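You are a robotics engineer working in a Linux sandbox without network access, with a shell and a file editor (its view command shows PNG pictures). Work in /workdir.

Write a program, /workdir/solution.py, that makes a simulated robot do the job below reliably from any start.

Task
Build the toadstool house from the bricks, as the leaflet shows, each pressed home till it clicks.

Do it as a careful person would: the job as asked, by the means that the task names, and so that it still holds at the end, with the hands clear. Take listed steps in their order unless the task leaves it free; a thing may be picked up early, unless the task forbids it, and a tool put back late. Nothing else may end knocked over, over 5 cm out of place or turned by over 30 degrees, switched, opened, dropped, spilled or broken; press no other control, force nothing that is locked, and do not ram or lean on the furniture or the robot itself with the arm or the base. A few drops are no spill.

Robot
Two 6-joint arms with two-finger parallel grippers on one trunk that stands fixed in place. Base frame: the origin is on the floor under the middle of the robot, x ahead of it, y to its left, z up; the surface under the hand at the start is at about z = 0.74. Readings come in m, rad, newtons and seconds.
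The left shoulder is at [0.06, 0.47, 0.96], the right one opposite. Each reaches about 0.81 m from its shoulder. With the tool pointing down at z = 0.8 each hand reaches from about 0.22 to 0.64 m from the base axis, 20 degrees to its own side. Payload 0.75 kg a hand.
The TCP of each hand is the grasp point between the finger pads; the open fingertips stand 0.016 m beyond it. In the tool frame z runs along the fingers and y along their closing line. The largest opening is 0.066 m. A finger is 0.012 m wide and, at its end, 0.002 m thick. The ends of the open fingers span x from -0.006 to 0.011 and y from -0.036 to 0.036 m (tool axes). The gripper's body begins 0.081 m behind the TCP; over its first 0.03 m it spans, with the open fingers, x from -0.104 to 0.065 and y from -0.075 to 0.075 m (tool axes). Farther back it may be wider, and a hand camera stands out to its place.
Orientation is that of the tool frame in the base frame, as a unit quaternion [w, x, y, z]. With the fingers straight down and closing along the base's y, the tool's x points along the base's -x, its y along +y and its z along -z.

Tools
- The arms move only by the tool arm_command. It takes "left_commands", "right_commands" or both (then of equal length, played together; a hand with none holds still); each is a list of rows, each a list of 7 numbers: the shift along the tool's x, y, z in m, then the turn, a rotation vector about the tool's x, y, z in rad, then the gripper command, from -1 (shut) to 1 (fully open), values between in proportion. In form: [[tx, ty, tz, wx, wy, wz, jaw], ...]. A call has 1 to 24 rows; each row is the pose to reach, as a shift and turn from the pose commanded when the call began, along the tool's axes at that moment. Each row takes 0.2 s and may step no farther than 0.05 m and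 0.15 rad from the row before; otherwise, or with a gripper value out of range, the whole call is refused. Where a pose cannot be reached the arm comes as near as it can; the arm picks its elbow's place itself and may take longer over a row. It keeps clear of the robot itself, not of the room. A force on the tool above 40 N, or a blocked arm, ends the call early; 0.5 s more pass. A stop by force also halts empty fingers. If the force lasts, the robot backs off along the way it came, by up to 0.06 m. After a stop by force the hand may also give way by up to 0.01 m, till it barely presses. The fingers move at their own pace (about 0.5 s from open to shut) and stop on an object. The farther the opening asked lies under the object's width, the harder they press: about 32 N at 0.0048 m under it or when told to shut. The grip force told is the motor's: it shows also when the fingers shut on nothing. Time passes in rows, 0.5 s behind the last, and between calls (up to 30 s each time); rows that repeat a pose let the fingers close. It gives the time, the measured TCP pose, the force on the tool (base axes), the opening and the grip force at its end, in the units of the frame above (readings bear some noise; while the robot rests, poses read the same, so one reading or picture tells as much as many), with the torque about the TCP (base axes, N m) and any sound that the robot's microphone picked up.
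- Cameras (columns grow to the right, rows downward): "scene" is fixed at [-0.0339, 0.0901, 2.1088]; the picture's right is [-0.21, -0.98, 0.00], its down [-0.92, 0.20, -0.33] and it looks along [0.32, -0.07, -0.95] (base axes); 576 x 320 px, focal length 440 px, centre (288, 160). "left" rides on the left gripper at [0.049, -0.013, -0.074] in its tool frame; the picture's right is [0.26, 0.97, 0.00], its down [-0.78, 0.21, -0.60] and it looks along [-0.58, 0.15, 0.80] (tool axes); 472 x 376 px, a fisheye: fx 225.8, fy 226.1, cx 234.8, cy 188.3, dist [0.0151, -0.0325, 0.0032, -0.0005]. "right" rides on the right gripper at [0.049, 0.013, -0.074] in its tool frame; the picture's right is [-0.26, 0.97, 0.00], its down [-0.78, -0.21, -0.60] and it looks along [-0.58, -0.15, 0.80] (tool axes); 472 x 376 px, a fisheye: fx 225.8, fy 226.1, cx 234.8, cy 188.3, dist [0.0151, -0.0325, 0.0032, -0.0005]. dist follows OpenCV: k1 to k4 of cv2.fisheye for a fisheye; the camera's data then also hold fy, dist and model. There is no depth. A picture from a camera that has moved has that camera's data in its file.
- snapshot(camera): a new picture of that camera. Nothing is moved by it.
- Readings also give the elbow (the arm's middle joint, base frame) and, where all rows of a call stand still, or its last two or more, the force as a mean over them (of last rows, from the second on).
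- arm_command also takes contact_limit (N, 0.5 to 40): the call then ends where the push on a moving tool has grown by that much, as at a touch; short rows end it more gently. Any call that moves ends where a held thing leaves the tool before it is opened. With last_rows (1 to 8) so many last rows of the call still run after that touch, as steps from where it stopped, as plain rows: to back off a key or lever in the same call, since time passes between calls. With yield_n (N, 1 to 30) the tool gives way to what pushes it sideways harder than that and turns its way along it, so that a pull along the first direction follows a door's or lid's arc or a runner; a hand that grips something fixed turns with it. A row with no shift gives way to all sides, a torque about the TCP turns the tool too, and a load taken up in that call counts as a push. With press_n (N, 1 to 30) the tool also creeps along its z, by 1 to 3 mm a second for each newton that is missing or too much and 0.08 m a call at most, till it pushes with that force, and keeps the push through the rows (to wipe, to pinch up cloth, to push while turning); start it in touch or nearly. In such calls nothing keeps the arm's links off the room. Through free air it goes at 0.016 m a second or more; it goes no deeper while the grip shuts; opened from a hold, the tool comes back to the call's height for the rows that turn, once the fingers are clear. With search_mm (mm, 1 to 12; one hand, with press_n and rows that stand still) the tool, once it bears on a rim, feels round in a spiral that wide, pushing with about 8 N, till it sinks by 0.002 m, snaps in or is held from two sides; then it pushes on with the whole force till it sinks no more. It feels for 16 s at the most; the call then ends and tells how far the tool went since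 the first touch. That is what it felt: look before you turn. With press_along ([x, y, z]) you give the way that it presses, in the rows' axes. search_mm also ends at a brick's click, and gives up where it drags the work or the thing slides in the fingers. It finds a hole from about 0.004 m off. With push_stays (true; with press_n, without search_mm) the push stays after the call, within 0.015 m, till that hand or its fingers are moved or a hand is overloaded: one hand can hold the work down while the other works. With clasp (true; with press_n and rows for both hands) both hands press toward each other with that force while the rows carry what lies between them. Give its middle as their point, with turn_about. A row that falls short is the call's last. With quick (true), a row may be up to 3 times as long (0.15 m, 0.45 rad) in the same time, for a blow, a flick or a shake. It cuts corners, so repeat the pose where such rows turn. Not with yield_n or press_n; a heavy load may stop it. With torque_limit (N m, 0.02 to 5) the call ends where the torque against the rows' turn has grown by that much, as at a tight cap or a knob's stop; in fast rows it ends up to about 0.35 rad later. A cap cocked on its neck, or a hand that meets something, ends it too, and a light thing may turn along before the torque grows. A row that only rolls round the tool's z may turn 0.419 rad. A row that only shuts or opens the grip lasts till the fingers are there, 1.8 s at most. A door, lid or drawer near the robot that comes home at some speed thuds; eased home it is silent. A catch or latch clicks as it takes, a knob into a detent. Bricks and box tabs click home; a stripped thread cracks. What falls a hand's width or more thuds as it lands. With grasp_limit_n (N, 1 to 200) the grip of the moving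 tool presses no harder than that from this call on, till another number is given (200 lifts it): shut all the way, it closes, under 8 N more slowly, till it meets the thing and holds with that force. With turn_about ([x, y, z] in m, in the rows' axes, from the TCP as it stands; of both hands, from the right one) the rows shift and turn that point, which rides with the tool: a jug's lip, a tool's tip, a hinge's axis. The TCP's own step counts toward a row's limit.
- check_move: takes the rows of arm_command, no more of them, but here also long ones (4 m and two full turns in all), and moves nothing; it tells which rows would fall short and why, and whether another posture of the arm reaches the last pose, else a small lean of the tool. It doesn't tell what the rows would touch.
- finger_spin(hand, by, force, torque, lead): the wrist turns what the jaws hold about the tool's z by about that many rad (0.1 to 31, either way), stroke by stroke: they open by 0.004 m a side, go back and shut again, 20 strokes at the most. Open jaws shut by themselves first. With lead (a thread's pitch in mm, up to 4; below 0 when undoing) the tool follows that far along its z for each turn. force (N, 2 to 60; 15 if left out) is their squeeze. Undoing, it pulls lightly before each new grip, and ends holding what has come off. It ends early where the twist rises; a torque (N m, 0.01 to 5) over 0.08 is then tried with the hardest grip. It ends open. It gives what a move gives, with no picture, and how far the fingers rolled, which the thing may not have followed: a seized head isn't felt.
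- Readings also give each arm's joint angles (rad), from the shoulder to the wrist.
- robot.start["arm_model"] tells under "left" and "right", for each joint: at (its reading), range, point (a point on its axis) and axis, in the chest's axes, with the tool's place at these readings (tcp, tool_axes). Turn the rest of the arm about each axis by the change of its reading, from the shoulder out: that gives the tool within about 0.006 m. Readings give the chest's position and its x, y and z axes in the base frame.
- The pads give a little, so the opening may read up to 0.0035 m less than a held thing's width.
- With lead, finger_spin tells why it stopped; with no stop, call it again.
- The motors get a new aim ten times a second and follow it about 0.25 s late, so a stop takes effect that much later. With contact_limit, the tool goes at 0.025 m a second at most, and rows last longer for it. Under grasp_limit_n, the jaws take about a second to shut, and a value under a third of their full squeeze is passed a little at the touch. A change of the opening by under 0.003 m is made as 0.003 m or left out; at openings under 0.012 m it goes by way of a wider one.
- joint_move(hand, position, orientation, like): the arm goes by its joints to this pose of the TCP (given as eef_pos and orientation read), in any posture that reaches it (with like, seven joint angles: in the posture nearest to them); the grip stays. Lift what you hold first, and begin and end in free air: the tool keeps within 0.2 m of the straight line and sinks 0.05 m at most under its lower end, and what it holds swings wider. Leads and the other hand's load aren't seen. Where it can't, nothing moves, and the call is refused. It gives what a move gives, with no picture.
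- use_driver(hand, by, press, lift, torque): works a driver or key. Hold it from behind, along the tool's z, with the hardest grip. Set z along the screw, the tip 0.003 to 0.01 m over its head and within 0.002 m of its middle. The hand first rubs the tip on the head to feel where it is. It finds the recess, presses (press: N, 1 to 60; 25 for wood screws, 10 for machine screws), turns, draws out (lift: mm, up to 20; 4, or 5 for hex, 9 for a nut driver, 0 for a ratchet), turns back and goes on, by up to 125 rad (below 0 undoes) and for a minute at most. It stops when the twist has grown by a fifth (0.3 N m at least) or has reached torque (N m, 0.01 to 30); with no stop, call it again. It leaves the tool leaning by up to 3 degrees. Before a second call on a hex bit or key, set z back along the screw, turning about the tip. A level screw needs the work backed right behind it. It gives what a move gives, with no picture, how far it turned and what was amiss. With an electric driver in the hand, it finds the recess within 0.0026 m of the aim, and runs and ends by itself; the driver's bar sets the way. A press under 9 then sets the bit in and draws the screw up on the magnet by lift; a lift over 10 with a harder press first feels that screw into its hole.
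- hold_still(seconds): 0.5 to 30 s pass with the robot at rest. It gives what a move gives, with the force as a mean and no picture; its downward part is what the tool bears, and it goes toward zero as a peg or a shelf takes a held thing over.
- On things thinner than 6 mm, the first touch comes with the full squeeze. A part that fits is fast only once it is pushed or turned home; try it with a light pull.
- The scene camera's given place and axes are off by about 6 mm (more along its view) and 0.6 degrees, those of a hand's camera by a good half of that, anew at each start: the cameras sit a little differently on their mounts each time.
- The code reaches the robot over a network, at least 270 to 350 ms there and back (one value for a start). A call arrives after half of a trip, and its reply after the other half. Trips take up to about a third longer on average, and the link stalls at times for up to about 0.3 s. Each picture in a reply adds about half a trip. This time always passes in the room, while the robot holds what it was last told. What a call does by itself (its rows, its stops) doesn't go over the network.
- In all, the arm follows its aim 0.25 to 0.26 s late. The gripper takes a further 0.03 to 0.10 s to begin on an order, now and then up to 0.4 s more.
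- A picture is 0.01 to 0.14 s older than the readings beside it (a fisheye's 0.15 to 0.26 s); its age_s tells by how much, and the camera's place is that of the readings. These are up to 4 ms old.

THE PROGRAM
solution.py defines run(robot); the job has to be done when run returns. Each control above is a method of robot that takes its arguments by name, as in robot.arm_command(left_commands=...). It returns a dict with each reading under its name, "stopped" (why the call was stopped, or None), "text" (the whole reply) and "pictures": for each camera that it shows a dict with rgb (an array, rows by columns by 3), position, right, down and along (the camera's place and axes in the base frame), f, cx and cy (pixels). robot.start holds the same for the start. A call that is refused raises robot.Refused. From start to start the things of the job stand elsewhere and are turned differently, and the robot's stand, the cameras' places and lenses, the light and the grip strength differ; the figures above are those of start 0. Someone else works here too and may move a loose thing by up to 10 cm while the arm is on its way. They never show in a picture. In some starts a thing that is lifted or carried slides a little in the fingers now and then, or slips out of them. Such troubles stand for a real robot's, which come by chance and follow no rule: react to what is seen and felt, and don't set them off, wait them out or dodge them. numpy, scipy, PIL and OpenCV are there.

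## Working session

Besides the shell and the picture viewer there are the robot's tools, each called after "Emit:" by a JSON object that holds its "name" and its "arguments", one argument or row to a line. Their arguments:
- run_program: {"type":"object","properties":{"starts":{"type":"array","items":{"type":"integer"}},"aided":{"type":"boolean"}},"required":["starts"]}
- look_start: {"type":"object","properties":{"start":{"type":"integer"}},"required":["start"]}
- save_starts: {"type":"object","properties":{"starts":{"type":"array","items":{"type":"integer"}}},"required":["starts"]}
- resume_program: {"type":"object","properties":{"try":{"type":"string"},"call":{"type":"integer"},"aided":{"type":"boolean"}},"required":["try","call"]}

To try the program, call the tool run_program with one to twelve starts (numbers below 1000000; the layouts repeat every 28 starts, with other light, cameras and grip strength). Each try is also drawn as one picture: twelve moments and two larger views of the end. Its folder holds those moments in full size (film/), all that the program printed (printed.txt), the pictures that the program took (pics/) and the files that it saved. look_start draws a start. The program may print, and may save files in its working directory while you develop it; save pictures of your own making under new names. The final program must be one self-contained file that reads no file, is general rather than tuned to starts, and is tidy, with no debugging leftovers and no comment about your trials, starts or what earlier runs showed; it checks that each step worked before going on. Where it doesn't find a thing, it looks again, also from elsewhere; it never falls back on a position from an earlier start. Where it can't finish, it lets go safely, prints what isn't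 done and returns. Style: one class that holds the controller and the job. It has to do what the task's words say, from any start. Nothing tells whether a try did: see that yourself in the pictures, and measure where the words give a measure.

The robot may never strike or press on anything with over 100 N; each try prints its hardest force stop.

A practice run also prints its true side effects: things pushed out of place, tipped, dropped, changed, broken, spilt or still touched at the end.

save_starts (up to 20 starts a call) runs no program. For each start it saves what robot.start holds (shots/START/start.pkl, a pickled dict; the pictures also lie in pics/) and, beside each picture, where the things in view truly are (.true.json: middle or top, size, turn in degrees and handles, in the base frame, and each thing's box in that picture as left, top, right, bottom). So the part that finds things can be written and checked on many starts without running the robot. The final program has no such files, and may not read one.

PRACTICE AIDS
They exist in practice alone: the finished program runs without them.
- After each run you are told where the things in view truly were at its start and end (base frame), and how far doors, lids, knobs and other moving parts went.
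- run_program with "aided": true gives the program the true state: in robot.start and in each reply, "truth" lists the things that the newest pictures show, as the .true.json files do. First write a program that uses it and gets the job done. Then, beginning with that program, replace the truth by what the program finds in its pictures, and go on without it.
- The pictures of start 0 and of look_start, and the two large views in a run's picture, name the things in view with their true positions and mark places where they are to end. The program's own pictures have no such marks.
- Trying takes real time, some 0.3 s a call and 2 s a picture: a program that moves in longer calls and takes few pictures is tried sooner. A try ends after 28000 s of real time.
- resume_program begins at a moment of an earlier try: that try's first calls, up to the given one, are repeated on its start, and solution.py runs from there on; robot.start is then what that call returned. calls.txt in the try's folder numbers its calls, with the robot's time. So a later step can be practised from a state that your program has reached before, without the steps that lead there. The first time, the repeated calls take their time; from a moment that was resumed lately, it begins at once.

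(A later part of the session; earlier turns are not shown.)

```bash
cd /workdir; cat src/a_geometry* src/b_shapes* src/c_vision*
```

```text
"""Builds the toadstool house of the leaflet from toy bricks with two arms and their cameras."""
from itertools import islice
from types import SimpleNamespace as Record

import cv2
import numpy as np
from scipy.spatial.transform import Rotation

TABLE = 0.74
PITCH, BRICK_H, PLATE_H = 0.016, 0.0192, 0.0064
STUD_H, STUD_R, HOLE_R = 0.0042, 0.0047, 0.0030
WIDE, FORCE_LIMIT = 0.066, 36
UP = np.array([0.0, 0.0, 1.0])
DOWN = np.diag([-1.0, 1.0, -1.0])


# ---------------------------------------------------------------- rigid motions

def turn(vector):
    return Rotation.from_rotvec(vector).as_matrix()


def turn_of(matrix):
    return Rotation.from_matrix(matrix[:3, :3]).as_rotvec()


def rot_y(angle):
    c, s = np.cos(angle), np.sin(angle)
    return np.array([[c, 0, s], [0, 1, 0], [-s, 0, c]])


def rot_z(angle):
    c, s = np.cos(angle), np.sin(angle)
    return np.array([[c, -s, 0], [s, c, 0], [0, 0, 1]])


def pose(rotation=np.eye(3), place=(0, 0, 0)):
    result = np.eye(4)
    result[:3, :3], result[:3, 3] = rotation, place
    return result


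def shift(x=0.0, y=0.0, z=0.0):
    return pose(place=(x, y, z))


def on_table(xy, yaw):
    return pose(rot_z(yaw), (xy[0], xy[1], TABLE))


def inverse(frame):
    return pose(frame[:3, :3].T, -frame[:3, :3].T @ frame[:3, 3])


def apply(frame, points):
    return np.asarray(points) @ frame[:3, :3].T + frame[:3, 3]


def yaw_of(frame):
    return np.arctan2(frame[1, 0], frame[0, 0])


def gap(a, b):
    """The shift and turn that take frame b to frame a, in the axes that both are given in."""
    return np.r_[a[:3, 3] - b[:3, 3], turn_of(a[:3, :3] @ b[:3, :3].T)]


def nudged(frame, step):
    return pose(turn(step[3:]) @ frame[:3, :3], frame[:3, 3] + step[:3])


def grid(*axes):
    return np.stack(np.meshgrid(*axes, indexing="ij"), -1).reshape(-1, len(axes))


def span(half, step):
    return np.arange(-np.floor(half / step + 1e-6), np.floor(half / step + 1e-6) + 1) * step


norm = np.linalg.norm


# ---------------------------------------------------------------- the bricks' shapes

EDGE, STUD, HOLE = 0, 1, 2


def make_shape(columns, rows, height, form="box"):
    """A brick about the middle of its foot: convex solids, edge samples and skin samples."""
    a, b, h = columns * PITCH / 2 - 1e-4, rows * PITCH / 2 - 1e-4, height
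    studs = grid(np.arange(columns) - (columns - 1) / 2, np.arange(rows) - (rows - 1) / 2, [0]) * PITCH + h * UP
    edges, solids = [], []

    def line(p, q):
        p, q = np.array(p), np.array(q)
        count = max(1, int(norm(q - p) / 0.0025))
        edges.extend(np.r_[p + (q - p) * (i + 0.5) / count, (q - p) / norm(q - p), EDGE] for i in range(count))

    def circle(centre, radius, count, role):
        for t in (np.arange(count) + 0.5) * 2 * np.pi / count:
            edges.append(np.r_[centre + radius * np.array([np.cos(t), np.sin(t), 0]), -np.sin(t), np.cos(t), 0, role])

    profile = [(-a, 0), (a, 0), (a, h), (-a, h)]
    if form == "slope":
        profile, studs = [(-a, 0), (a, 0), (a, 0.0067), (0, h), (-a, h)], studs[studs[:, 0] < 0]
    prisms, sides = [profile], list(zip(profile, profile[1:] + profile[:1]))
    if form == "arch":
        c = a - PITCH
        prisms = [[(x0, z), (x1, z), (x1, h), (x0, h)] for x0, x1, z in ((-a, -c, 0), (c, a, 0), (-c, c, 0.0128))]
        sides = sides[1:] + [((-a, 0), (-c, 0)), ((c, 0), (a, 0))]
    if form == "round":
        t = np.arange(16) * np.pi / 8
        solids.append(np.r_[np.c_[np.cos(t), np.sin(t), 0 * t, 0 * t - 0.985 * a], [[0, 0, -1, 0], [0, 0, 1, -h]]])
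        for z in (0, h):
            circle(z * UP, a, 40, EDGE)
    else:
        for (x0, z0), (x1, z1) in sides:
            for y in (-b, b):
                line((x0, y, z0), (x1, y, z1))
        for x, z in profile:
            line((x, -b, z), (x, b, z))
        for prism in prisms:
            planes = [[0, 1, 0, -b], [0, -1, 0, -b]]
            for (x0, z0), (x1, z1) in zip(prism, prism[1:] + prism[:1]):
                n = np.array([z1 - z0, x0 - x1]) / np.hypot(z1 - z0, x0 - x1)
                planes.append([n[0], 0, n[1], -n @ (x0, z0)])
            solids.append(np.array(planes))
    for stud in studs:
        circle(stud + STUD_H * UP, STUD_R, 10, STUD)
        circle(stud + STUD_H * UP, HOLE_R, 10, HOLE)
    edges = np.array(edges)
    edges[:, :3] *= 0.992 if form == "round" else 1
    inner = grid(span(a - 0.002, 0.0045), span(b - 0.002, 0.0045), np.arange(0.002, h, 0.005))
    inner = inner[np.any([(inner @ s[:, :3].T + s[:, 3]).max(1) < -0.001 for s in solids], 0)]
    ring = grid(span(a + 0.006, 0.003), span(b + 0.006, 0.003), [0.002, h])
    beyond = norm(ring[:, :2], axis=1) - a if form == "round" else (np.abs(ring[:, :2]) - (a, b)).max(1)
    return Record(half=np.array([a, b]), height=h, studs=studs, solids=solids, edges=edges, inner=inner,
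                  ring=ring[(beyond > 0.0015) & (beyond < 0.0055)], corners=grid([-a, a], [-b, b], [0, h + STUD_H]),
                  period={"slope": 2 * np.pi}.get(form, np.pi / 2 if columns == rows else np.pi))


SHAPES = {"base": make_shape(8, 6, PLATE_H), "2x2": make_shape(2, 2, BRICK_H), "2x4": make_shape(4, 2, BRICK_H),
          "flat": make_shape(4, 2, PLATE_H), "slope": make_shape(2, 2, BRICK_H, "slope"),
          "arch": make_shape(6, 2, BRICK_H, "arch"), "round": make_shape(2, 2, BRICK_H, "round")}


def hides(shape, frame, points, eye, through=False):
    """Which points the shape hides from the eye; with through, which sight lines meet it at all."""
    points, eye = apply(inverse(frame), points), apply(inverse(frame), eye)
    way = eye - points
    first = -9.0 if through else 0.0
    hidden = np.zeros(len(points), bool)
    for planes in shape.solids:
        rate = way @ planes[:, :3].T
        rate[np.abs(rate) < 1e-12] = 1e-12
        t = -(points @ planes[:, :3].T + planes[:, 3] + (-0.001 if through else 0.0002)) / rate
        hidden |= np.where(rate < 0, t, first).max(1).clip(first) < np.where(rate > 0, t, 1).min(1)
    for part in (0.15, 0.55, 0.95):
        t = (shape.height + STUD_H * part - points[:, 2]) / np.where(np.abs(way[:, 2]) < 1e-9, 1e-9, way[:, 2])
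        at = points[:, :2] + t[:, None] * way[:, :2]
        near = (t > first) & (t < 1) & (np.abs(at) < shape.half + 0.001).all(1)
        hidden[near] |= (norm(at[near, None] - shape.studs[:, :2], axis=2) < STUD_R + 0.0004).any(1)
    return hidden


# ---------------------------------------------------------------- pictures

HUES = {"red": (0, 26), "orange": (-49, 20), "yellow": (-86, 17), "green": (-153, 35), "blue": (122, 35)}
COLOURS = list(HUES) + ["white"]
WHITE = len(HUES)


def given_pose(picture):
    u, _, v = np.linalg.svd(np.stack([picture["right"], picture["down"], picture["along"]], 1))
    return pose(u @ v, picture["position"])


def project(view, points):
    lens, local = view.lens, apply(inverse(view.pose), points)
    if "dist" not in lens:
        return local[..., :2] / local[..., 2:] * lens["f"] + (lens["cx"], lens["cy"])
    radius = np.hypot(local[..., 0], local[..., 1]) + 1e-12
    angle = np.arctan2(radius, local[..., 2])
    scale = angle * np.polyval(np.r_[lens["dist"][::-1], 1], np.minimum(angle, 1.5) ** 2) / radius
    return local[..., :2] * scale[..., None] * (lens["f"], lens["fy"]) + (lens["cx"], lens["cy"])


def unproject(view, pixels, height):
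    """Where the sight lines of the pixels meet the level plane at this height."""
    lens = view.lens
    flat = (np.asarray(pixels, float) - (lens["cx"], lens["cy"])) / (lens["f"], lens.get("fy", lens["f"]))
    way = np.concatenate([flat, np.ones_like(flat[..., :1])], -1)
    if "dist" in lens:
        angle = radius = norm(flat, axis=-1, keepdims=True) + 1e-12
        for _ in range(5):
            angle = np.minimum(radius / np.polyval(np.r_[lens["dist"][::-1], 1], angle ** 2), 1.5)
        way = np.concatenate([flat / radius * np.sin(angle), np.cos(angle)], -1)
    way = way @ view.pose[:3, :3].T
    return view.pose[:3, 3] + way * (height - view.pose[2, 3]) / np.minimum(way[..., 2:], -1e-3)


def lookup(layer, pixels):
    rows = np.clip(pixels[..., 1] + 0.5, 0, layer.shape[0] - 1).astype(int)
    return layer[rows, np.clip(pixels[..., 0] + 0.5, 0, layer.shape[1] - 1).astype(int)]


def make_view(picture, camera=None):
    """A picture with its camera's pose, the parts of it that the robot covers, and its colour and edge layers."""
    view = Record(lens=picture, pose=given_pose(picture) if camera is None else camera)
    image = view.image = cv2.GaussianBlur(picture["rgb"].astype(np.float32), (0, 0), 0.7)
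    top, low = image.max(2), image.min(2)
    pixels = grid(np.arange(image.shape[1], step=4), np.arange(image.shape[0], step=4))
    floor = unproject(view, pixels, TABLE)
    plain = lookup((low > 70) & (low > 0.5 * top), pixels)
    work = plain & (np.abs(floor[:, :2] - (0.43, 0.03)) < (0.17, 0.5)).all(1)
    table = view.table = np.median(lookup(image, pixels[work if work.sum() > 200 else plain | ~plain.any()]), 0) + 1
    dark = (top < min(105, 0.52 * table.max())) & (top - low < 14 + 0.15 * top)
    dark = cv2.morphologyEx(dark.astype(np.uint8), cv2.MORPH_OPEN, np.ones((3, 3), np.uint8))
    _, labels, stats, _ = cv2.connectedComponentsWithStats(dark)
    robot = (stats[:, 4] > 600)[labels] & (labels > 0)
    view.clear = cv2.dilate(robot.astype(np.uint8), np.ones((7, 7), np.uint8)) == 0
    view.clear[:3] = view.clear[-3:] = view.clear[:, :3] = view.clear[:, -3:] = False
    logs = np.log(image / table + 0.06)
    redness, blueness = logs[..., 0] - logs[..., 1], logs[..., 2] - logs[..., 1]
    chroma, hue = np.hypot(redness, blueness), np.degrees(np.arctan2(blueness, redness))
    strong = np.clip((chroma - 0.3) / 0.25, 0, 1)
    layers = [strong * (np.abs((hue - middle + 180) % 360 - 180) < half) for middle, half in HUES.values()]
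    view.pale = (0.9 * blueness - 0.4 * redness) * (1 - strong)
    layers.append(np.clip(view.pale / 0.11, 0, 1))
    view.colours = np.stack(layers, 2).astype(np.float32)
    gx, gy = (cv2.Sobel(image, cv2.CV_32F, *order) / 8 for order in ((1, 0), (0, 1)))
    power = (gx * gx + gy * gy).sum(2, keepdims=True)
    view.grain = np.stack([(gx * gx - gy * gy).sum(2), 2 * (gx * gy).sum(2)], 2) / (power + 5.0 ** 2)
    return view


def unhidden(view, points, solids, through=False):
    keep = np.ones(len(points), bool)
    for kind, frame in solids:
        keep[keep] = ~hides(SHAPES[kind], frame, points[keep], view.pose[:3, 3], through)
    return keep


def visible_edges(view, parts, frame, others, masked=True):
    """Rows of point and direction in the frame's axes, role and colour, of the edges that the camera can see."""
    edges = np.vstack([np.c_[apply(p.pose, e[:, :3]), e[:, 3:6] @ p.pose[:3, :3].T, e[:, 6],
                             np.full(len(e), COLOURS.index(p.colour))] for p in parts for e in [SHAPES[p.kind].edges]])
    if masked:
        edges = edges[lookup(view.clear, project(view, apply(frame, edges[:, :3])))]
    return edges[unhidden(view, apply(frame, edges[:, :3]), [(p.kind, frame @ p.pose) for p in parts] + list(others))]


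def across(view, frame, edges):
    """The edge samples in the room and in the picture, and their normals there (inward on a circle)."""
    points = apply(frame, edges[:, :3])
    pixels = project(view, points)
    along = project(view, points + 1e-4 * edges[:, 3:6] @ frame[:3, :3].T) - pixels
    return points, pixels, along[:, ::-1] * (1, -1) / (norm(along, axis=1, keepdims=True) + 1e-12)


def tinted(view, values, colours):
    """Which of each row's pixel values have some of that row's colour."""
    hues = np.radians([middle for middle, _ in HUES.values()] + [0])[colours, None]
    red, green, blue = np.moveaxis(np.log(values / view.table + 0.06), 2, 0)
    return ((red - green) * np.cos(hues) + (blue - green) * np.sin(hues) > 0.12) | (colours == WHITE)[:, None]


def edge_offsets(view, pixels, normals, edges, reach):
    """How far along its normal each sample's edge lies in the picture, and how much to trust that."""
    steps, roles = span(reach + 0.5, 0.5), edges[:, 6]
    at = (pixels[:, None] + steps[:, None] * normals[:, None]).astype(np.float32)
    profile = cv2.remap(view.image, at[..., 0], at[..., 1], cv2.INTER_LINEAR, borderMode=cv2.BORDER_REPLICATE)
    slope, steps = profile[:, 2:] - profile[:, :-2], steps[1:-1]
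    signed = slope.sum(2) / np.sqrt(3) * np.where(roles == HOLE, -1, 1)[:, None]
    power = np.where(roles[:, None] == EDGE, norm(slope, axis=2), signed.clip(0))
    left, middle, right = power[:, :-2], power[:, 1:-1], power[:, 2:]
    merit = ((middle >= left) & (middle > right)) * np.sqrt(middle) * np.exp(-0.72 * (steps[1:-1] / reach) ** 2)
    merit *= tinted(view, profile[:, 2:-2], edges[:, 7].astype(int)) | (roles != EDGE)[:, None]
    best = (np.arange(len(pixels)), merit.argmax(1))
    left, middle, right = left[best], middle[best], right[best]
    offsets = steps[1:-1][best[1]] + 0.25 * (left - right) / np.minimum(left - 2 * middle + right, -1e-6)
    return offsets.clip(-reach, reach), (merit[best] > 0) * middle ** 2 / (middle ** 2 + 8.0 ** 2)


def fit_edges(view, edges_at, frame, spread, reaches=(4, 3, 2, 2, 1.5)):
    """Moves the frame till its edges lie on those of the picture; spread is its doubt along and about its axes."""
    start, edges = frame, None
    axes = np.kron(np.eye(2), start[:3, :3])
    prior = axes @ np.diag(np.asarray(spread, float) ** -2) @ axes.T
    for index, reach in enumerate(reaches):
        edges = edges_at(frame) if index % 2 == 0 else edges
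        if len(edges) < 12:
            return Record(pose=start, match=0.0, count=0, information=np.zeros((6, 6)))
        points, pixels, normals = across(view, frame, edges)
        offsets, trust = edge_offsets(view, pixels, normals, edges, reach)
        rates = np.stack([((project(view, points + 1e-5 * d) - pixels) * normals).sum(1) * 1e5 for d in np.eye(3)], 1)
        rates = np.c_[rates, np.cross(points - frame[:3, 3], rates)]
        step = np.zeros(6)
        for power in (1, 1, 2, 2):
            weights = trust / (1 + ((offsets - rates @ step) / (0.25 * reach)) ** 2) ** power
            information = rates.T @ (rates * weights[:, None])
            step = np.linalg.solve(information + prior, rates.T @ (weights * offsets) - prior @ gap(frame, start))
        frame = nudged(frame, step)
    match = float(np.mean(trust * (np.abs(offsets - rates @ step) < 0.8)))
    return Record(pose=frame, match=match, count=len(edges), information=information)


def colour_samples(view, parts, frame, others):
    """Points, in the frame's axes, that should show a part's colour (weight above 0) or should not (below 0)."""
    points, colours, weights = [], [], []
    solids = [(p.kind, frame @ p.pose) for p in parts]
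    for index, part in enumerate(parts):
        shape = SHAPES[part.kind]
        rest = solids[:index] + solids[index + 1:] + list(others)
        inner, ring = apply(part.pose, shape.inner), apply(part.pose, shape.ring)
        inner = inner[unhidden(view, apply(frame, inner), rest)]
        ring = ring[unhidden(view, apply(frame, ring), solids + list(others), through=True)]
        for chosen, sign in ((inner, 1.0), (ring, -1.0)):
            points.append(chosen)
            colours += [COLOURS.index(part.colour)] * len(chosen)
            weights += [sign] * len(chosen)
    return np.vstack(points), np.array(colours, int), np.array(weights)


def colour_score(view, samples, frame, moves):
    """For each shift of the frame: the share of right colour within the outline, less that just outside it."""
    points, colours, signs = samples
    pixels = project(view, apply(frame, points) + moves[:, None])
    shown = np.take_along_axis(lookup(view.colours, pixels), colours[None, :, None], 2)[..., 0]
    clear = lookup(view.clear, pixels)
    inside, outside = (((shown * clear) @ side) / np.maximum(clear @ side, 0.35 * side.sum() + 1)
                       for side in (1.0 * (signs > 0), 1.0 * (signs < 0)))
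    return inside - outside


def thinned(count, most):
    return np.random.default_rng(0).permutation(count)[:most]


def search(view, parts, guess, reach, yaws, others=(), keep=2):
    """The likeliest frames within reach of the guess, turned by any of the yaws, by colour and run of the edges."""
    step = max(0.002, reach / 12)
    moves = grid(span(reach, step), span(reach, step), [0])
    blur = 0.5 * step * view.lens["f"] / norm(guess[:3, 3] - view.pose[:3, 3])
    grain = cv2.GaussianBlur(view.grain * view.clear[..., None], (0, 0), max(blur, 0.5))
    found = []
    for yaw in yaws:
        frame = pose(rot_z(yaw) @ guess[:3, :3], guess[:3, 3])
        edges = visible_edges(view, parts, frame, others, masked=False)
        points, _, normals = across(view, frame, edges[thinned(len(edges), 260)])
        doubled = np.c_[normals[:, 0] ** 2 - normals[:, 1] ** 2, 2 * normals.prod(1)]
        score = (lookup(grain, project(view, points + moves[:, None])) * doubled).sum((1, 2)) / max(len(points), 1)
        samples = colour_samples(view, parts, frame, others)
        score += 0.6 * colour_score(view, [s[thinned(len(s), 260)] for s in samples], frame, moves)
        found += [(score[i], moves[i], yaw) for i in np.argsort(-score)[:12]]
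    best = []
    for _, move, yaw in sorted(found, key=lambda entry: -entry[0]):
        if len(best) < keep and all(norm(move - m) > 3 * step or abs(yaw - y) > 0.4 for m, y in best):
            best.append((move, yaw))
    return [pose(rot_z(yaw) @ guess[:3, :3], guess[:3, 3] + move) for move, yaw in best]


def locate(view, parts, guesses, spread, others=(), masked=True):
    """The best fit of the parts from any of the guesses; its merit joins the edges' and the colours' match."""
    def edges_at(frame):
        return visible_edges(view, parts, frame, others, masked)

    fits = [fit_edges(view, edges_at, guess, spread, (5, 4, 3, 3, 2, 2, 1.5)) for guess in guesses]
    for fit in fits:
        fit.colour = colour_score(view, colour_samples(view, parts, fit.pose, others), fit.pose, np.zeros((1, 3)))[0]
        fit.merit = fit.match + 0.5 * fit.colour
    return max(fits, key=lambda fit: fit.merit)


def part(kind, colour, frame=np.eye(4)):
    return Record(kind=kind, colour=colour, pose=frame)
```

```bash
cd /workdir; cat src/d_arm* src/e_room* src/f_find* src/g_plan*
```

```text
# ---------------------------------------------------------------- the arms

SIDE = {"left": 1, "right": -1}
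SHOULDER = {hand: np.array([0.06, 0.47 * side, 0.96]) for hand, side in SIDE.items()}
PARKED = {hand: pose(DOWN, (0.3, 0.47 * side, 1.0)) for hand, side in SIDE.items()}
UPPER_ARM, FOREARM, HAND = np.array([0.0595, 0, 0.3]), 0.3, 0.1997
JOINT_LOW = np.array([-3.05, -1.815, 0.035, -3.05, -1.83, -3.05])
JOINT_HIGH = np.array([3.05, 1.2217, 2.62, 3.05, 2.199, 3.05])
CHEST, CHEST_FACING = np.array([0.179, 0, 0.833]), rot_y(-0.4)[:, 0]


def chain(hand, q):
    """The tool's frame at the joint angles (waist, shoulder, elbow, roll, wrist, spin), and its Jacobian."""
    waist = rot_z(q[0])
    elbow = SHOULDER[hand] + waist @ rot_y(q[1]) @ UPPER_ARM
    forearm = waist @ rot_y(q[1] + q[2])
    wrist = elbow + FOREARM * forearm[:, 2]
    rolled = forearm @ rot_z(q[3])
    tool = rolled @ rot_y(q[4]) @ rot_z(q[5])
    tip = wrist + HAND * tool[:, 2]
    axes = np.array([UP, waist[:, 1], waist[:, 1], forearm[:, 2], rolled[:, 1], tool[:, 2]])
    levers = tip - np.array([SHOULDER[hand], SHOULDER[hand], elbow, wrist, wrist, wrist])
    return pose(tool, tip), np.c_[np.cross(axes, levers), axes].T


def joints_for(hand, tool):
    """The joint angles, elbow up, for this frame of the tool; out of reach, the arm is stretched toward it."""
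    wrist = tool[:3, 3] - HAND * tool[:3, 2] - SHOULDER[hand]
    upper, crank = norm(UPPER_ARM), np.arctan2(UPPER_ARM[0], UPPER_ARM[2])
    cosine = (wrist @ wrist - upper ** 2 - FOREARM ** 2) / (2 * upper * FOREARM)
    bend, waist = np.arccos(np.clip(cosine, -1, 0.99)), np.arctan2(wrist[1], wrist[0])
    rise = np.arctan2(norm(wrist[:2]), wrist[2]) - np.arctan2(FOREARM * np.sin(bend), upper + FOREARM * np.cos(bend))
    rest = (rot_z(waist) @ rot_y(rise + bend)).T @ tool[:3, :3]
    return np.array([waist, rise - crank, bend + crank, np.arctan2(rest[1, 2], rest[0, 2]),
                     np.arccos(np.clip(rest[2, 2], -1, 1)), np.arctan2(rest[2, 1], -rest[2, 0])])


def body_margin(tool):
    """How far the rim of the gripper's body stays from the slanted plane that the robot keeps clear before its trunk."""
    return CHEST_FACING @ (apply(tool, -0.078 * UP) - CHEST) - 0.078 * norm(np.cross(CHEST_FACING, tool[:3, 2]))


def joint_margin(hand, tool):
    """How far, in rad, the joints stay from their ends, a stretched elbow, a straight wrist and the trunk."""
    q = joints_for(hand, tool)
    return min((q - JOINT_LOW).min(), (JOINT_HIGH - q).min(), q[2] - 0.4, q[4] - 0.15, 1.9 - abs(q[3]),
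               6 * (body_margin(tool) - 0.012))


def reading_pose(reading, hand):
    rotation = Rotation.from_quat(np.roll(reading[hand + "_orientation"], -1)).as_matrix()
    return pose(rotation, reading[hand + "_eef_pos"])


# The open fingers' tips in the tool's frame: the outline that the hand's camera sees of each.
FINGERTIP = np.array([[10.9, 43.6, 1], [9.05, 33, 16], [-1.25, 33, 16], [-6.6, 34.4, 1]]) / 1000


def camera_mount(picture, tool):
    """The camera's frame in the tool's, corrected by where the open fingertips show in its picture."""
    view, edges = make_view(picture), []
    for side in (-1, 1):
        corners = (FINGERTIP * (1, side, 1))[::-side]
        edges += [np.r_[a + (b - a) * t, (b - a) / norm(b - a), STUD, WHITE]
                  for a, b in zip(corners, corners[1:]) for t in np.linspace(0.15, 0.85, 8)]
    edges = np.array(edges)
    moves = grid(span(0.009, 0.001), span(0.009, 0.001), span(0.008, 0.002))
    normals = across(view, tool, edges)[2]
    pixels = project(view, apply(tool, edges[:, :3] + moves[:, None]))
    brightness = view.image.max(2)
    contrast = (lookup(brightness, pixels + 2 * normals) - lookup(brightness, pixels - 2 * normals)).clip(-30, 50)
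    start = tool @ shift(*moves[contrast.mean(1).argmax()])
    seen = fit_edges(view, lambda _: edges, start, [0.006] * 3 + [1e-5] * 3, (3, 2.5, 2, 2)).pose
    return inverse(seen) @ view.pose


# The joints' stiffness in N m/rad, and how far a joint's aim has to lead it to move it back or forth, in rad.
STIFFNESS = np.array([43, 265, 360, 37, 37, 10])


def usual_leads(hand, q):
    reach = norm(chain(hand, q)[0][:2, 3] - SHOULDER[hand][:2])
    return np.array([[-2.6, -12 - 72 * reach, -12, -0.5, -6.5, -3.6], [2.3, 5 - 20 * reach, 3.5, 1.0, 1.8, 2.2]]) / 1000


# How far an arm may truly be from its readings: joint offsets, sag with reach, the tool's seat, and a local rest.
ARM_DOUBT = np.array([0.02] + [0.03] * 7 + [0.002] * 3 + [0.007] * 3 + [0.0007] * 3 + [0.003] * 3)
LOCAL = slice(14, 20)


def true_tool(hand, q, errors):
    reach = norm(chain(hand, q)[0][:2, 3] - SHOULDER[hand][:2]) - 0.5
    tool = chain(hand, q + errors[:6] + reach * np.r_[0, errors[6:8], 0, 0, 0])[0]
    return nudged(tool @ nudged(np.eye(4), errors[8:14]), errors[LOCAL])


PAD, TIP = (0.002, 0, 0.011), (0.009, 0, 0.016)


def grasp_frame(x, y, tips, heading, lean):
    """The tool over a point, fingers leaning toward the heading, with their lowest corner at the height tips."""
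    tool = pose(rot_z(heading) @ rot_y(-lean) @ DOWN)
    pad, corner = apply(tool, [PAD, TIP])
    return shift(x - pad[0], y - pad[1], tips - corner[2]) @ tool


# ---------------------------------------------------------------- the room

CELL = 0.002
CELLS = grid(np.arange(-0.8, 0.8, CELL), np.arange(0, 1.1, CELL))[:, ::-1].reshape(800, 550, 2)
SHEET, SHEET_LEAN = np.array([0.425, 0.30]), np.radians(30)

# The gripper's body, its camera and what lies behind them, as points in the tool's frame.
BODY = np.vstack([grid(np.linspace(-0.104, 0.065, 9), np.linspace(-0.075, 0.075, 8), [-0.078]),
                  grid([0.04, 0.055, 0.07], span(0.03, 0.015), [-0.069]), grid([0.085], span(0.03, 0.015), [-0.09]),
                  grid(np.linspace(-0.13, 0.08, 8), span(0.06, 0.03), [-0.14]), grid(*[span(0.05, 0.025)] * 2, [-0.2])])


def cell_of(points):
    return (points[..., :2] - CELLS[0, 0]) / CELL


def hand_points(opening):
    across_, out, side, back = grid(np.linspace(0, 1, 4), [0, 0.5, 1], [-1, 1], np.linspace(0, 0.31, 10) ** 2).T
    x = (1 - across_) * (-0.002 - 0.36 * back) + across_ * (0.009 + 0.13 * back)
    y = side * (opening / 2 + out * np.minimum(0.003 + 0.6 * back, 0.042))
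    return np.vstack([np.c_[x, y, 0.016 - back], BODY])


def clearance(heights, hand, tool, points):
    """How high the points that ride with the tool, and the forearm, stay above the map of heights."""
    wrist = tool[:3, 3] - HAND * tool[:3, 2]
    forearm = wrist + np.outer(np.linspace(0, 0.4, 10), (SHOULDER[hand] - wrist) * (1, 1, 0)) - 0.05 * UP
    points = np.vstack([apply(tool, points), forearm])
    return (points[:, 2] - lookup(heights, cell_of(points))).min()


def height_map(ground, solids, margin):
    """The heights of the ground and the solids on it, each grown sideways by the margin."""
    heights = ground.copy()
    for kind, frame in sorted(solids, key=lambda solid: apply(solid[1], SHAPES[solid[0]].corners)[:, 2].max()):
        corners = apply(frame, SHAPES[kind].corners)
        cv2.fillConvexPoly(heights, cv2.convexHull(cell_of(corners).round().astype(np.int32)), corners[:, 2].max())
    size = 2 * round(margin / CELL) + 1
    return cv2.dilate(np.maximum(heights, ground), cv2.getStructuringElement(cv2.MORPH_ELLIPSE, (size, size)))


def is_free(heights, kind, frame):
    return lookup(heights, cell_of(apply(frame, SHAPES[kind].edges[::2, :3]))).max() < TABLE + 0.001


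def stands_on(cells, kind, frame):
    return lookup(cells, cell_of(apply(frame, SHAPES[kind].corners))).all()


def table_corners(view, points):
    """Corners round these points of a table that faces the robot, as far to each side as the top is seen to run on."""
    nearest, far, corners = points[points[:, 0].argmin()], points[:, 0].max(), []
    for side in (-1, 1):
        aside = side * ((side * points[:, 1]).max() + np.arange(0, 0.24, 0.004))
        pixels = project(view, grid(np.linspace(nearest[0] + 0.03, far, 30), aside, [TABLE])).reshape(30, -1, 2)
        shade = np.log(lookup(view.image, pixels) + 20)
        change = np.abs(shade[:, 6:] - shade[:, :-6]).max(2) + ~lookup(view.clear, pixels[:, 6:])
        y = aside[max(np.r_[np.percentile(change, 65, axis=0) > 0.05, True].argmax() - 6, 0)]
        corners += [(far, y), (nearest[0] + 0.005 + 0.08 * abs(y - nearest[1]), y)]
    return corners


def on_sheet(flat):
    """Points of the leaflet, given from its middle, in the frame of its lower edge."""
    up = flat[:, 1] + SHEET[1] / 2
    return np.c_[up * np.sin(SHEET_LEAN), flat[:, 0], up * np.cos(SHEET_LEAN)]


def ground_with(leaflet):
    behind, aside = np.moveaxis((CELLS - leaflet[:2, 3]) @ leaflet[:2, :2], 2, 0) + [[[0.008]], [[0]]]
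    under = (behind > 0) & (behind < 0.35) & (np.abs(aside) < SHEET[0] / 2 + 0.012)
    return (TABLE + under * np.minimum(0.01 + behind / np.tan(SHEET_LEAN), 0.275)).astype(np.float32)


def find_leaflet(view):
    """The frame of the leaflet's lower edge: a sheet full of print, lighter than what lies round it."""
    grey = view.image.min(2)
    paper = cv2.morphologyEx(grey, cv2.MORPH_CLOSE, np.ones((27, 27), np.uint8))
    ink = cv2.GaussianBlur(((grey < 0.65 * paper) & view.clear).astype(np.float32), (0, 0), 4).clip(0, 0.2) - 0.06
    light = cv2.GaussianBlur(np.log(view.image[..., 2] + 20), (0, 0), 1)
    flat = grid(span(0.25, 0.025), span(0.175, 0.025))
    beyond = (np.abs(flat) - SHEET / 2).max(1)
    points, signs = on_sheet(flat), 1.0 * (beyond < -0.014) - (beyond > 0.004)
    border = grid(np.linspace(-1, 1, 20), [-1, 1])
    rims = [on_sheet(np.vstack([border, border[:, ::-1]]) * (SHEET / 2 + out)) for out in (-0.006, 0.006)]
    best = on_table((0.7, 0.05), 0)
    for reach, step, swing, weight in ((0.36, 0.02, 0.8, 0), (0.05, 0.005, 0.24, 1.5), (0.008, 0.002, 0.03, 1.5)):
        moves, found = grid(span(reach, step), span(reach, step), [0]), []
        for frame in (best @ pose(rot_z(yaw)) for yaw in span(swing, swing / 8)):
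            face, inner, outer = (project(view, apply(frame, p) + moves[:, None]) for p in (points, *rims))
            edge = (lookup(light, inner) - lookup(light, outer)).clip(-0.15, 0.15)
            score = lookup(ink * view.clear, face) @ signs
            score += weight * (edge * lookup(view.clear, inner) * lookup(view.clear, outer)).sum(1)
            found.append((score.max(), shift(*moves[score.argmax()]) @ frame))
        score, best = max(found, key=lambda entry: entry[0])
    return best if score > 15 else None


# ---------------------------------------------------------------- finding bricks

NEAR = 0.30


def outline(view, points, grow=0):
    """The part of the picture that a convex body with these corners covers."""
    a, b = np.triu_indices(len(points), 1)
    points = np.vstack([points[a] + t * (points[b] - points[a]) for t in np.linspace(0, 1, 5)])
    mask = np.zeros(view.clear.shape, np.uint8)
    points = points[apply(inverse(view.pose), points)[:, 2] > 0.01]
    if len(points):
        hull = cv2.convexHull(project(view, points).round().astype(np.int32))
        cv2.fillConvexPoly(mask, hull, 1)
        cv2.polylines(mask, [hull], True, 1, 2 * grow + 1)
    return mask > 0


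def patches(view, covered, reach):
    """Colour, place and area of each brick-sized patch within reach of the camera."""
    floor = np.dstack([CELLS[::2, ::2], np.full(CELLS[::2, ::2].shape[:2], TABLE + 0.012)])
    pixels = project(view, floor)
    ahead = apply(inverse(view.pose), floor)
    free = lookup(view.clear & ~covered, pixels) & (ahead[..., 2] > 0.3 * norm(ahead, axis=2))
    free &= (norm(ahead, axis=2) < reach + 0.06) & (np.abs(floor[..., :2] - (0.5, 0)) < (0.33, 0.68)).all(2)
    coloured = cv2.dilate(view.colours[..., :-1].max(2), np.ones((5, 5))) > 0.3
    usual = cv2.medianBlur((128 + 300 * view.pale).clip(0, 255).astype(np.uint8), 91) / 300 - 128 / 300
    needed = np.interp(view.image.max(2), (195, 245), (0.06, 0.028))
    white = (cv2.GaussianBlur(view.pale, (0, 0), 1) > usual.clip(-0.08, 0.04) + needed) & ~coloured
    found = []
    for index, colour in enumerate(COLOURS):
        mask = (lookup(white if colour == "white" else view.colours[..., index] > 0.5, pixels) & free).astype(np.uint8)
        for operation in (cv2.MORPH_CLOSE, cv2.MORPH_OPEN):
            mask = cv2.morphologyEx(mask, operation, np.ones((3, 3), np.uint8))
        _, _, stats, middles = cv2.connectedComponentsWithStats(mask)
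        for cells, middle in zip(stats[1:, 4], middles[1:]):
            place, area = np.r_[CELLS[0, 0] + 2 * CELL * middle, TABLE], cells * (2 * CELL) ** 2
            if 0.0005 < area < (0.02 if colour == "green" else 0.009) and norm(place - view.pose[:3, 3]) < reach:
                found.append(Record(colour=colour, place=place, area=area))
    return found


def share_shown(view, parts, frame):
    """How much of the parts' outline lies in the clear part of the picture."""
    return lookup(view.clear, project(view, apply(frame, SHAPES[parts[0].kind].ring))).mean()


def dark_holes(view, shape, frame):
    """The count of the studs whose holes show dark, less that of the studs that show none."""
    angles = np.arange(8) * np.pi / 4
    tops, rim = shape.studs + STUD_H * UP, 0.0043 * np.c_[np.cos(angles), np.sin(angles), 0 * angles]
    holes, rims, grey = project(view, apply(frame, tops)), project(view, apply(frame, tops[:, None] + rim)), view.image.sum(2)
    contrast = 1 - lookup(grey, holes) / (np.median(lookup(grey, rims), 1) + 1)
    return (np.clip(contrast / 0.06, 0, 2) - 1) @ lookup(view.clear, holes)


def identify(view, parts, place, others):
    """The best fit of the parts, turned any way, near this place, with the evidence that it is they."""
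    shape = SHAPES[parts[0].kind]
    yaws = np.arange(0, (shape.period if len(parts) == 1 else 2 * np.pi) - 0.01, np.pi / (12 if shape.half[0] < 0.04 else 20))
    guesses = search(view, parts, on_table(place, 0), 0.007 + 0.35 * shape.half[0], yaws, others)
    fit = locate(view, parts, guesses, [0.01, 0.01, 0.003, 0.03, 0.03, 0.2], others)
    fit.parts = parts
    fit.evidence = fit.count * (fit.match - 0.4) + 100 * fit.colour + 10 * dark_holes(view, shape, fit.pose)
    return fit


def stud_off(view, parts, frame, others):
    """Whether the colours' outline fits clearly better a stud farther, as where only the studs have been matched."""
    moves = grid(span(PITCH, PITCH), span(PITCH, PITCH), [0]) @ frame[:3, :3].T
    scores = colour_score(view, colour_samples(view, parts, frame, others), frame, moves)
    return scores.max() > scores[4] + 0.1


def convincing(parts, fit):
    needed = 0.2 if any(p.colour == "white" for p in parts) else max(1.15 - fit.match, 0.45)
    return fit.count > 40 and fit.match > 0.38 and fit.colour > needed


# ---------------------------------------------------------------- the leaflet's steps

# The round bricks go in beside the finished house: the hand leans away from it, turned and tilted by so much.
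ROUND_WAYS = [(0.7, 0.47), (0.35, 0.47), (0.0, 0.5), (-0.25, 0.61)]


def make_step(colour, kind, column, level, row=3.5, overhang=0):
    """A brick about this column and row of the base plate, its x pointing outward; it is held over the studs it sits on."""
    place = ((column - 3.5) * PITCH, (row - 2.5) * PITCH, PLATE_H + level * BRICK_H)
    step = part(kind, colour, pose(rot_z(np.pi * (column < 3.5)), place))
    step.ways, step.middle = [(0, 0), (np.pi, 0)], -overhang * PITCH / 2
    if kind == "round":
        step.ways = [(np.sign(place[0]) * (np.pi / 2 + inward), lean) for inward, lean in ROUND_WAYS]
    step.grasps = [grasp_frame(step.middle, 0, finger_height(kind), heading, lean) for heading, lean in step.ways]
    return step


def finger_height(kind):
    return 0.001 if kind == "flat" else 0.0075


STEPS = [make_step(*entry) for entry in (
    ("white", "2x2", 1.5, 0), ("white", "2x2", 5.5, 0), ("yellow", "2x2", 1.5, 1), ("yellow", "2x2", 5.5, 1),
    ("white", "arch", 3.5, 2), ("red", "2x4", 1.5, 3, 3.5, 1), ("red", "2x4", 5.5, 3, 3.5, 1),
    ("white", "2x2", 2.5, 4), ("red", "2x2", 4.5, 4), ("red", "slope", 0.5, 4), ("red", "slope", 6.5, 4),
    ("red", "2x2", 3.5, 5), ("red", "slope", 1.5, 5), ("white", "slope", 5.5, 5), ("red", "flat", 3.5, 6),
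    ("orange", "round", 0.5, 0, 0.5), ("blue", "round", 6.5, 0, 0.5))]
BASE = part("base", "green")

# Where a brick is tried, one place after the other, about where its studs are seen.
TRIES = np.array([(0, 0, 0), (0, 0, 0), (0, 0.8, 0), (0, -0.8, 0), (0.8, 0, 0), (-0.8, 0, 0),
                  (0, 0, 0), (0, 1.5, 0), (0, -1.5, 0), (1.4, 0, 0), (-1.4, 0, 0), (0, 0, 0)]) / 1000


def alike(a, b):
    return (a.kind, a.colour) == (b.kind, b.colour)


def heading_to(hand, point):
    return np.arctan2(point[1] - SHOULDER[hand][1], point[0] - SHOULDER[hand][0])


def reach_to(hand, points):
    return norm(np.asarray(points)[..., :2] - SHOULDER[hand][:2], axis=-1)


def twins(kind, frame):
    """All frames in which the brick looks the same."""
    return [frame @ pose(rot_z(yaw)) for yaw in np.arange(0, 6.2, SHAPES[kind].period)]


def between(a, b, count):
    return [nudged(a, t * gap(b, a)) for t in np.linspace(0, 1, count)]


def opening_for(hand, tool, heights, askew=False):
    """The widest opening at which the hand can come to this pose round a brick, or 0."""
    if joint_margin(hand, tool) > 0:
        for opening in (0.056,) if askew else (0.048, 0.042, 0.038):
            points = hand_points(opening)
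            if min(clearance(heights, hand, tool @ shift(z=-back), points) for back in (0, 0.02)) > 0:
                return opening
    return 0


def ways_to_take(hand, kind, frame, heights):
    """The grasps by which the hand can take a brick: the tool in its frame, before and after the fingers turn it."""
    shape, far = SHAPES[kind], reach_to(hand, frame[:3, 3])
    square = shape.half[0] < PITCH
    for skew, lean in grid([0, 0.15, -0.15, 0.3, -0.3, 0.5, -0.5][:7 if square else 5], [0, 0.2, 0.38, 0.54, 0.68, 0.85]):
        for x in {0, (PITCH - shape.half[0]).round(3) * (lean > 0.5), (0.009 - shape.half[0]).round(3) * (lean > 0.8)}:
            for quarter in range(0, 4, 1 if square else 2) if far + x < 0.61 + 0.2 * lean else ():
                tips = finger_height("flat" if kind == "slope" and quarter % 2 else kind)
                before, after = (pose(rot_z(quarter * np.pi / 2)) @ grasp_frame(x, 0, tips, heading, lean)
                                 for heading in (skew, skew * (kind == "round")))
                if opening_for(hand, frame @ before, heights, not np.allclose(before, after)):
                    risk = 3 * abs(skew) + (tips < finger_height(kind)) + 0.5 * (shape.half[0] + x < 0.012)
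                    yield Record(lean=lean, before=before, after=after, risk=risk)


def stud_pairs(kind, heading, point, weight=120):
    """The pairs of studs that the fingertips can rest on, those nearest to this heading and point first."""
    studs, pairs = SHAPES[kind].studs + STUD_H * UP, []
    for a, b in zip(*np.triu_indices(len(studs), 1)):
        apart, middle = studs[b] - studs[a], (studs[a] + studs[b]) / 2
        swing = (np.arctan2(apart[1], apart[0]) - heading) % np.pi - np.pi / 2
        if norm(apart) < 0.059:
            pairs.append(Record(place=middle + 0.003 * rot_z(heading + swing)[:, 0], heading=heading + swing,
                                opening=norm(apart) - 0.0025,
                                cost=2 * abs(swing) + weight * norm(middle[:2] - point) - 20 * norm(apart)))
    return sorted(pairs, key=lambda pair: pair.cost)


def touch_on(hand, frame, pair, leans, heights):
    """The tool, in the thing's frame, with its fingertips on the studs at the first lean that will do, or None."""
    points = hand_points(pair.opening)
    for lean in leans:
        touch = grasp_frame(*pair.place, pair.heading, lean)
        if joint_margin(hand, frame @ touch) > 0.05 and clearance(heights, hand, frame @ touch, points) > 0.001:
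            return touch
    return None


def house_solids(site, steps):
    return [(step.kind, site @ step.pose) for step in steps]


def building_grasp(hand, site, step):
    """The step's grasp that leaves the joints room and leans least across the arm, and that room."""
    def room(grasp):
        tool = site @ step.pose @ grasp
        margin = min(joint_margin(hand, tool), joint_margin(hand, shift(z=0.03) @ tool), 0.2)
        return margin, -round(abs(rot_z(heading_to(hand, tool[:3, 3]))[:, 1] @ tool[:3, 2]), 3)

    grasp = max(step.grasps, key=room)
    return grasp, room(grasp)[0]


def can_build(hand, site, steps, ground, margin):
    """Whether the hand reaches the steps on a base plate at this site, with the leaflet out of the way."""
    return all(room > margin and clearance(ground, hand, site @ step.pose @ grasp, hand_points(0.048)) > 0.01
               for step in steps for grasp, room in [building_grasp(hand, site, step)])
```

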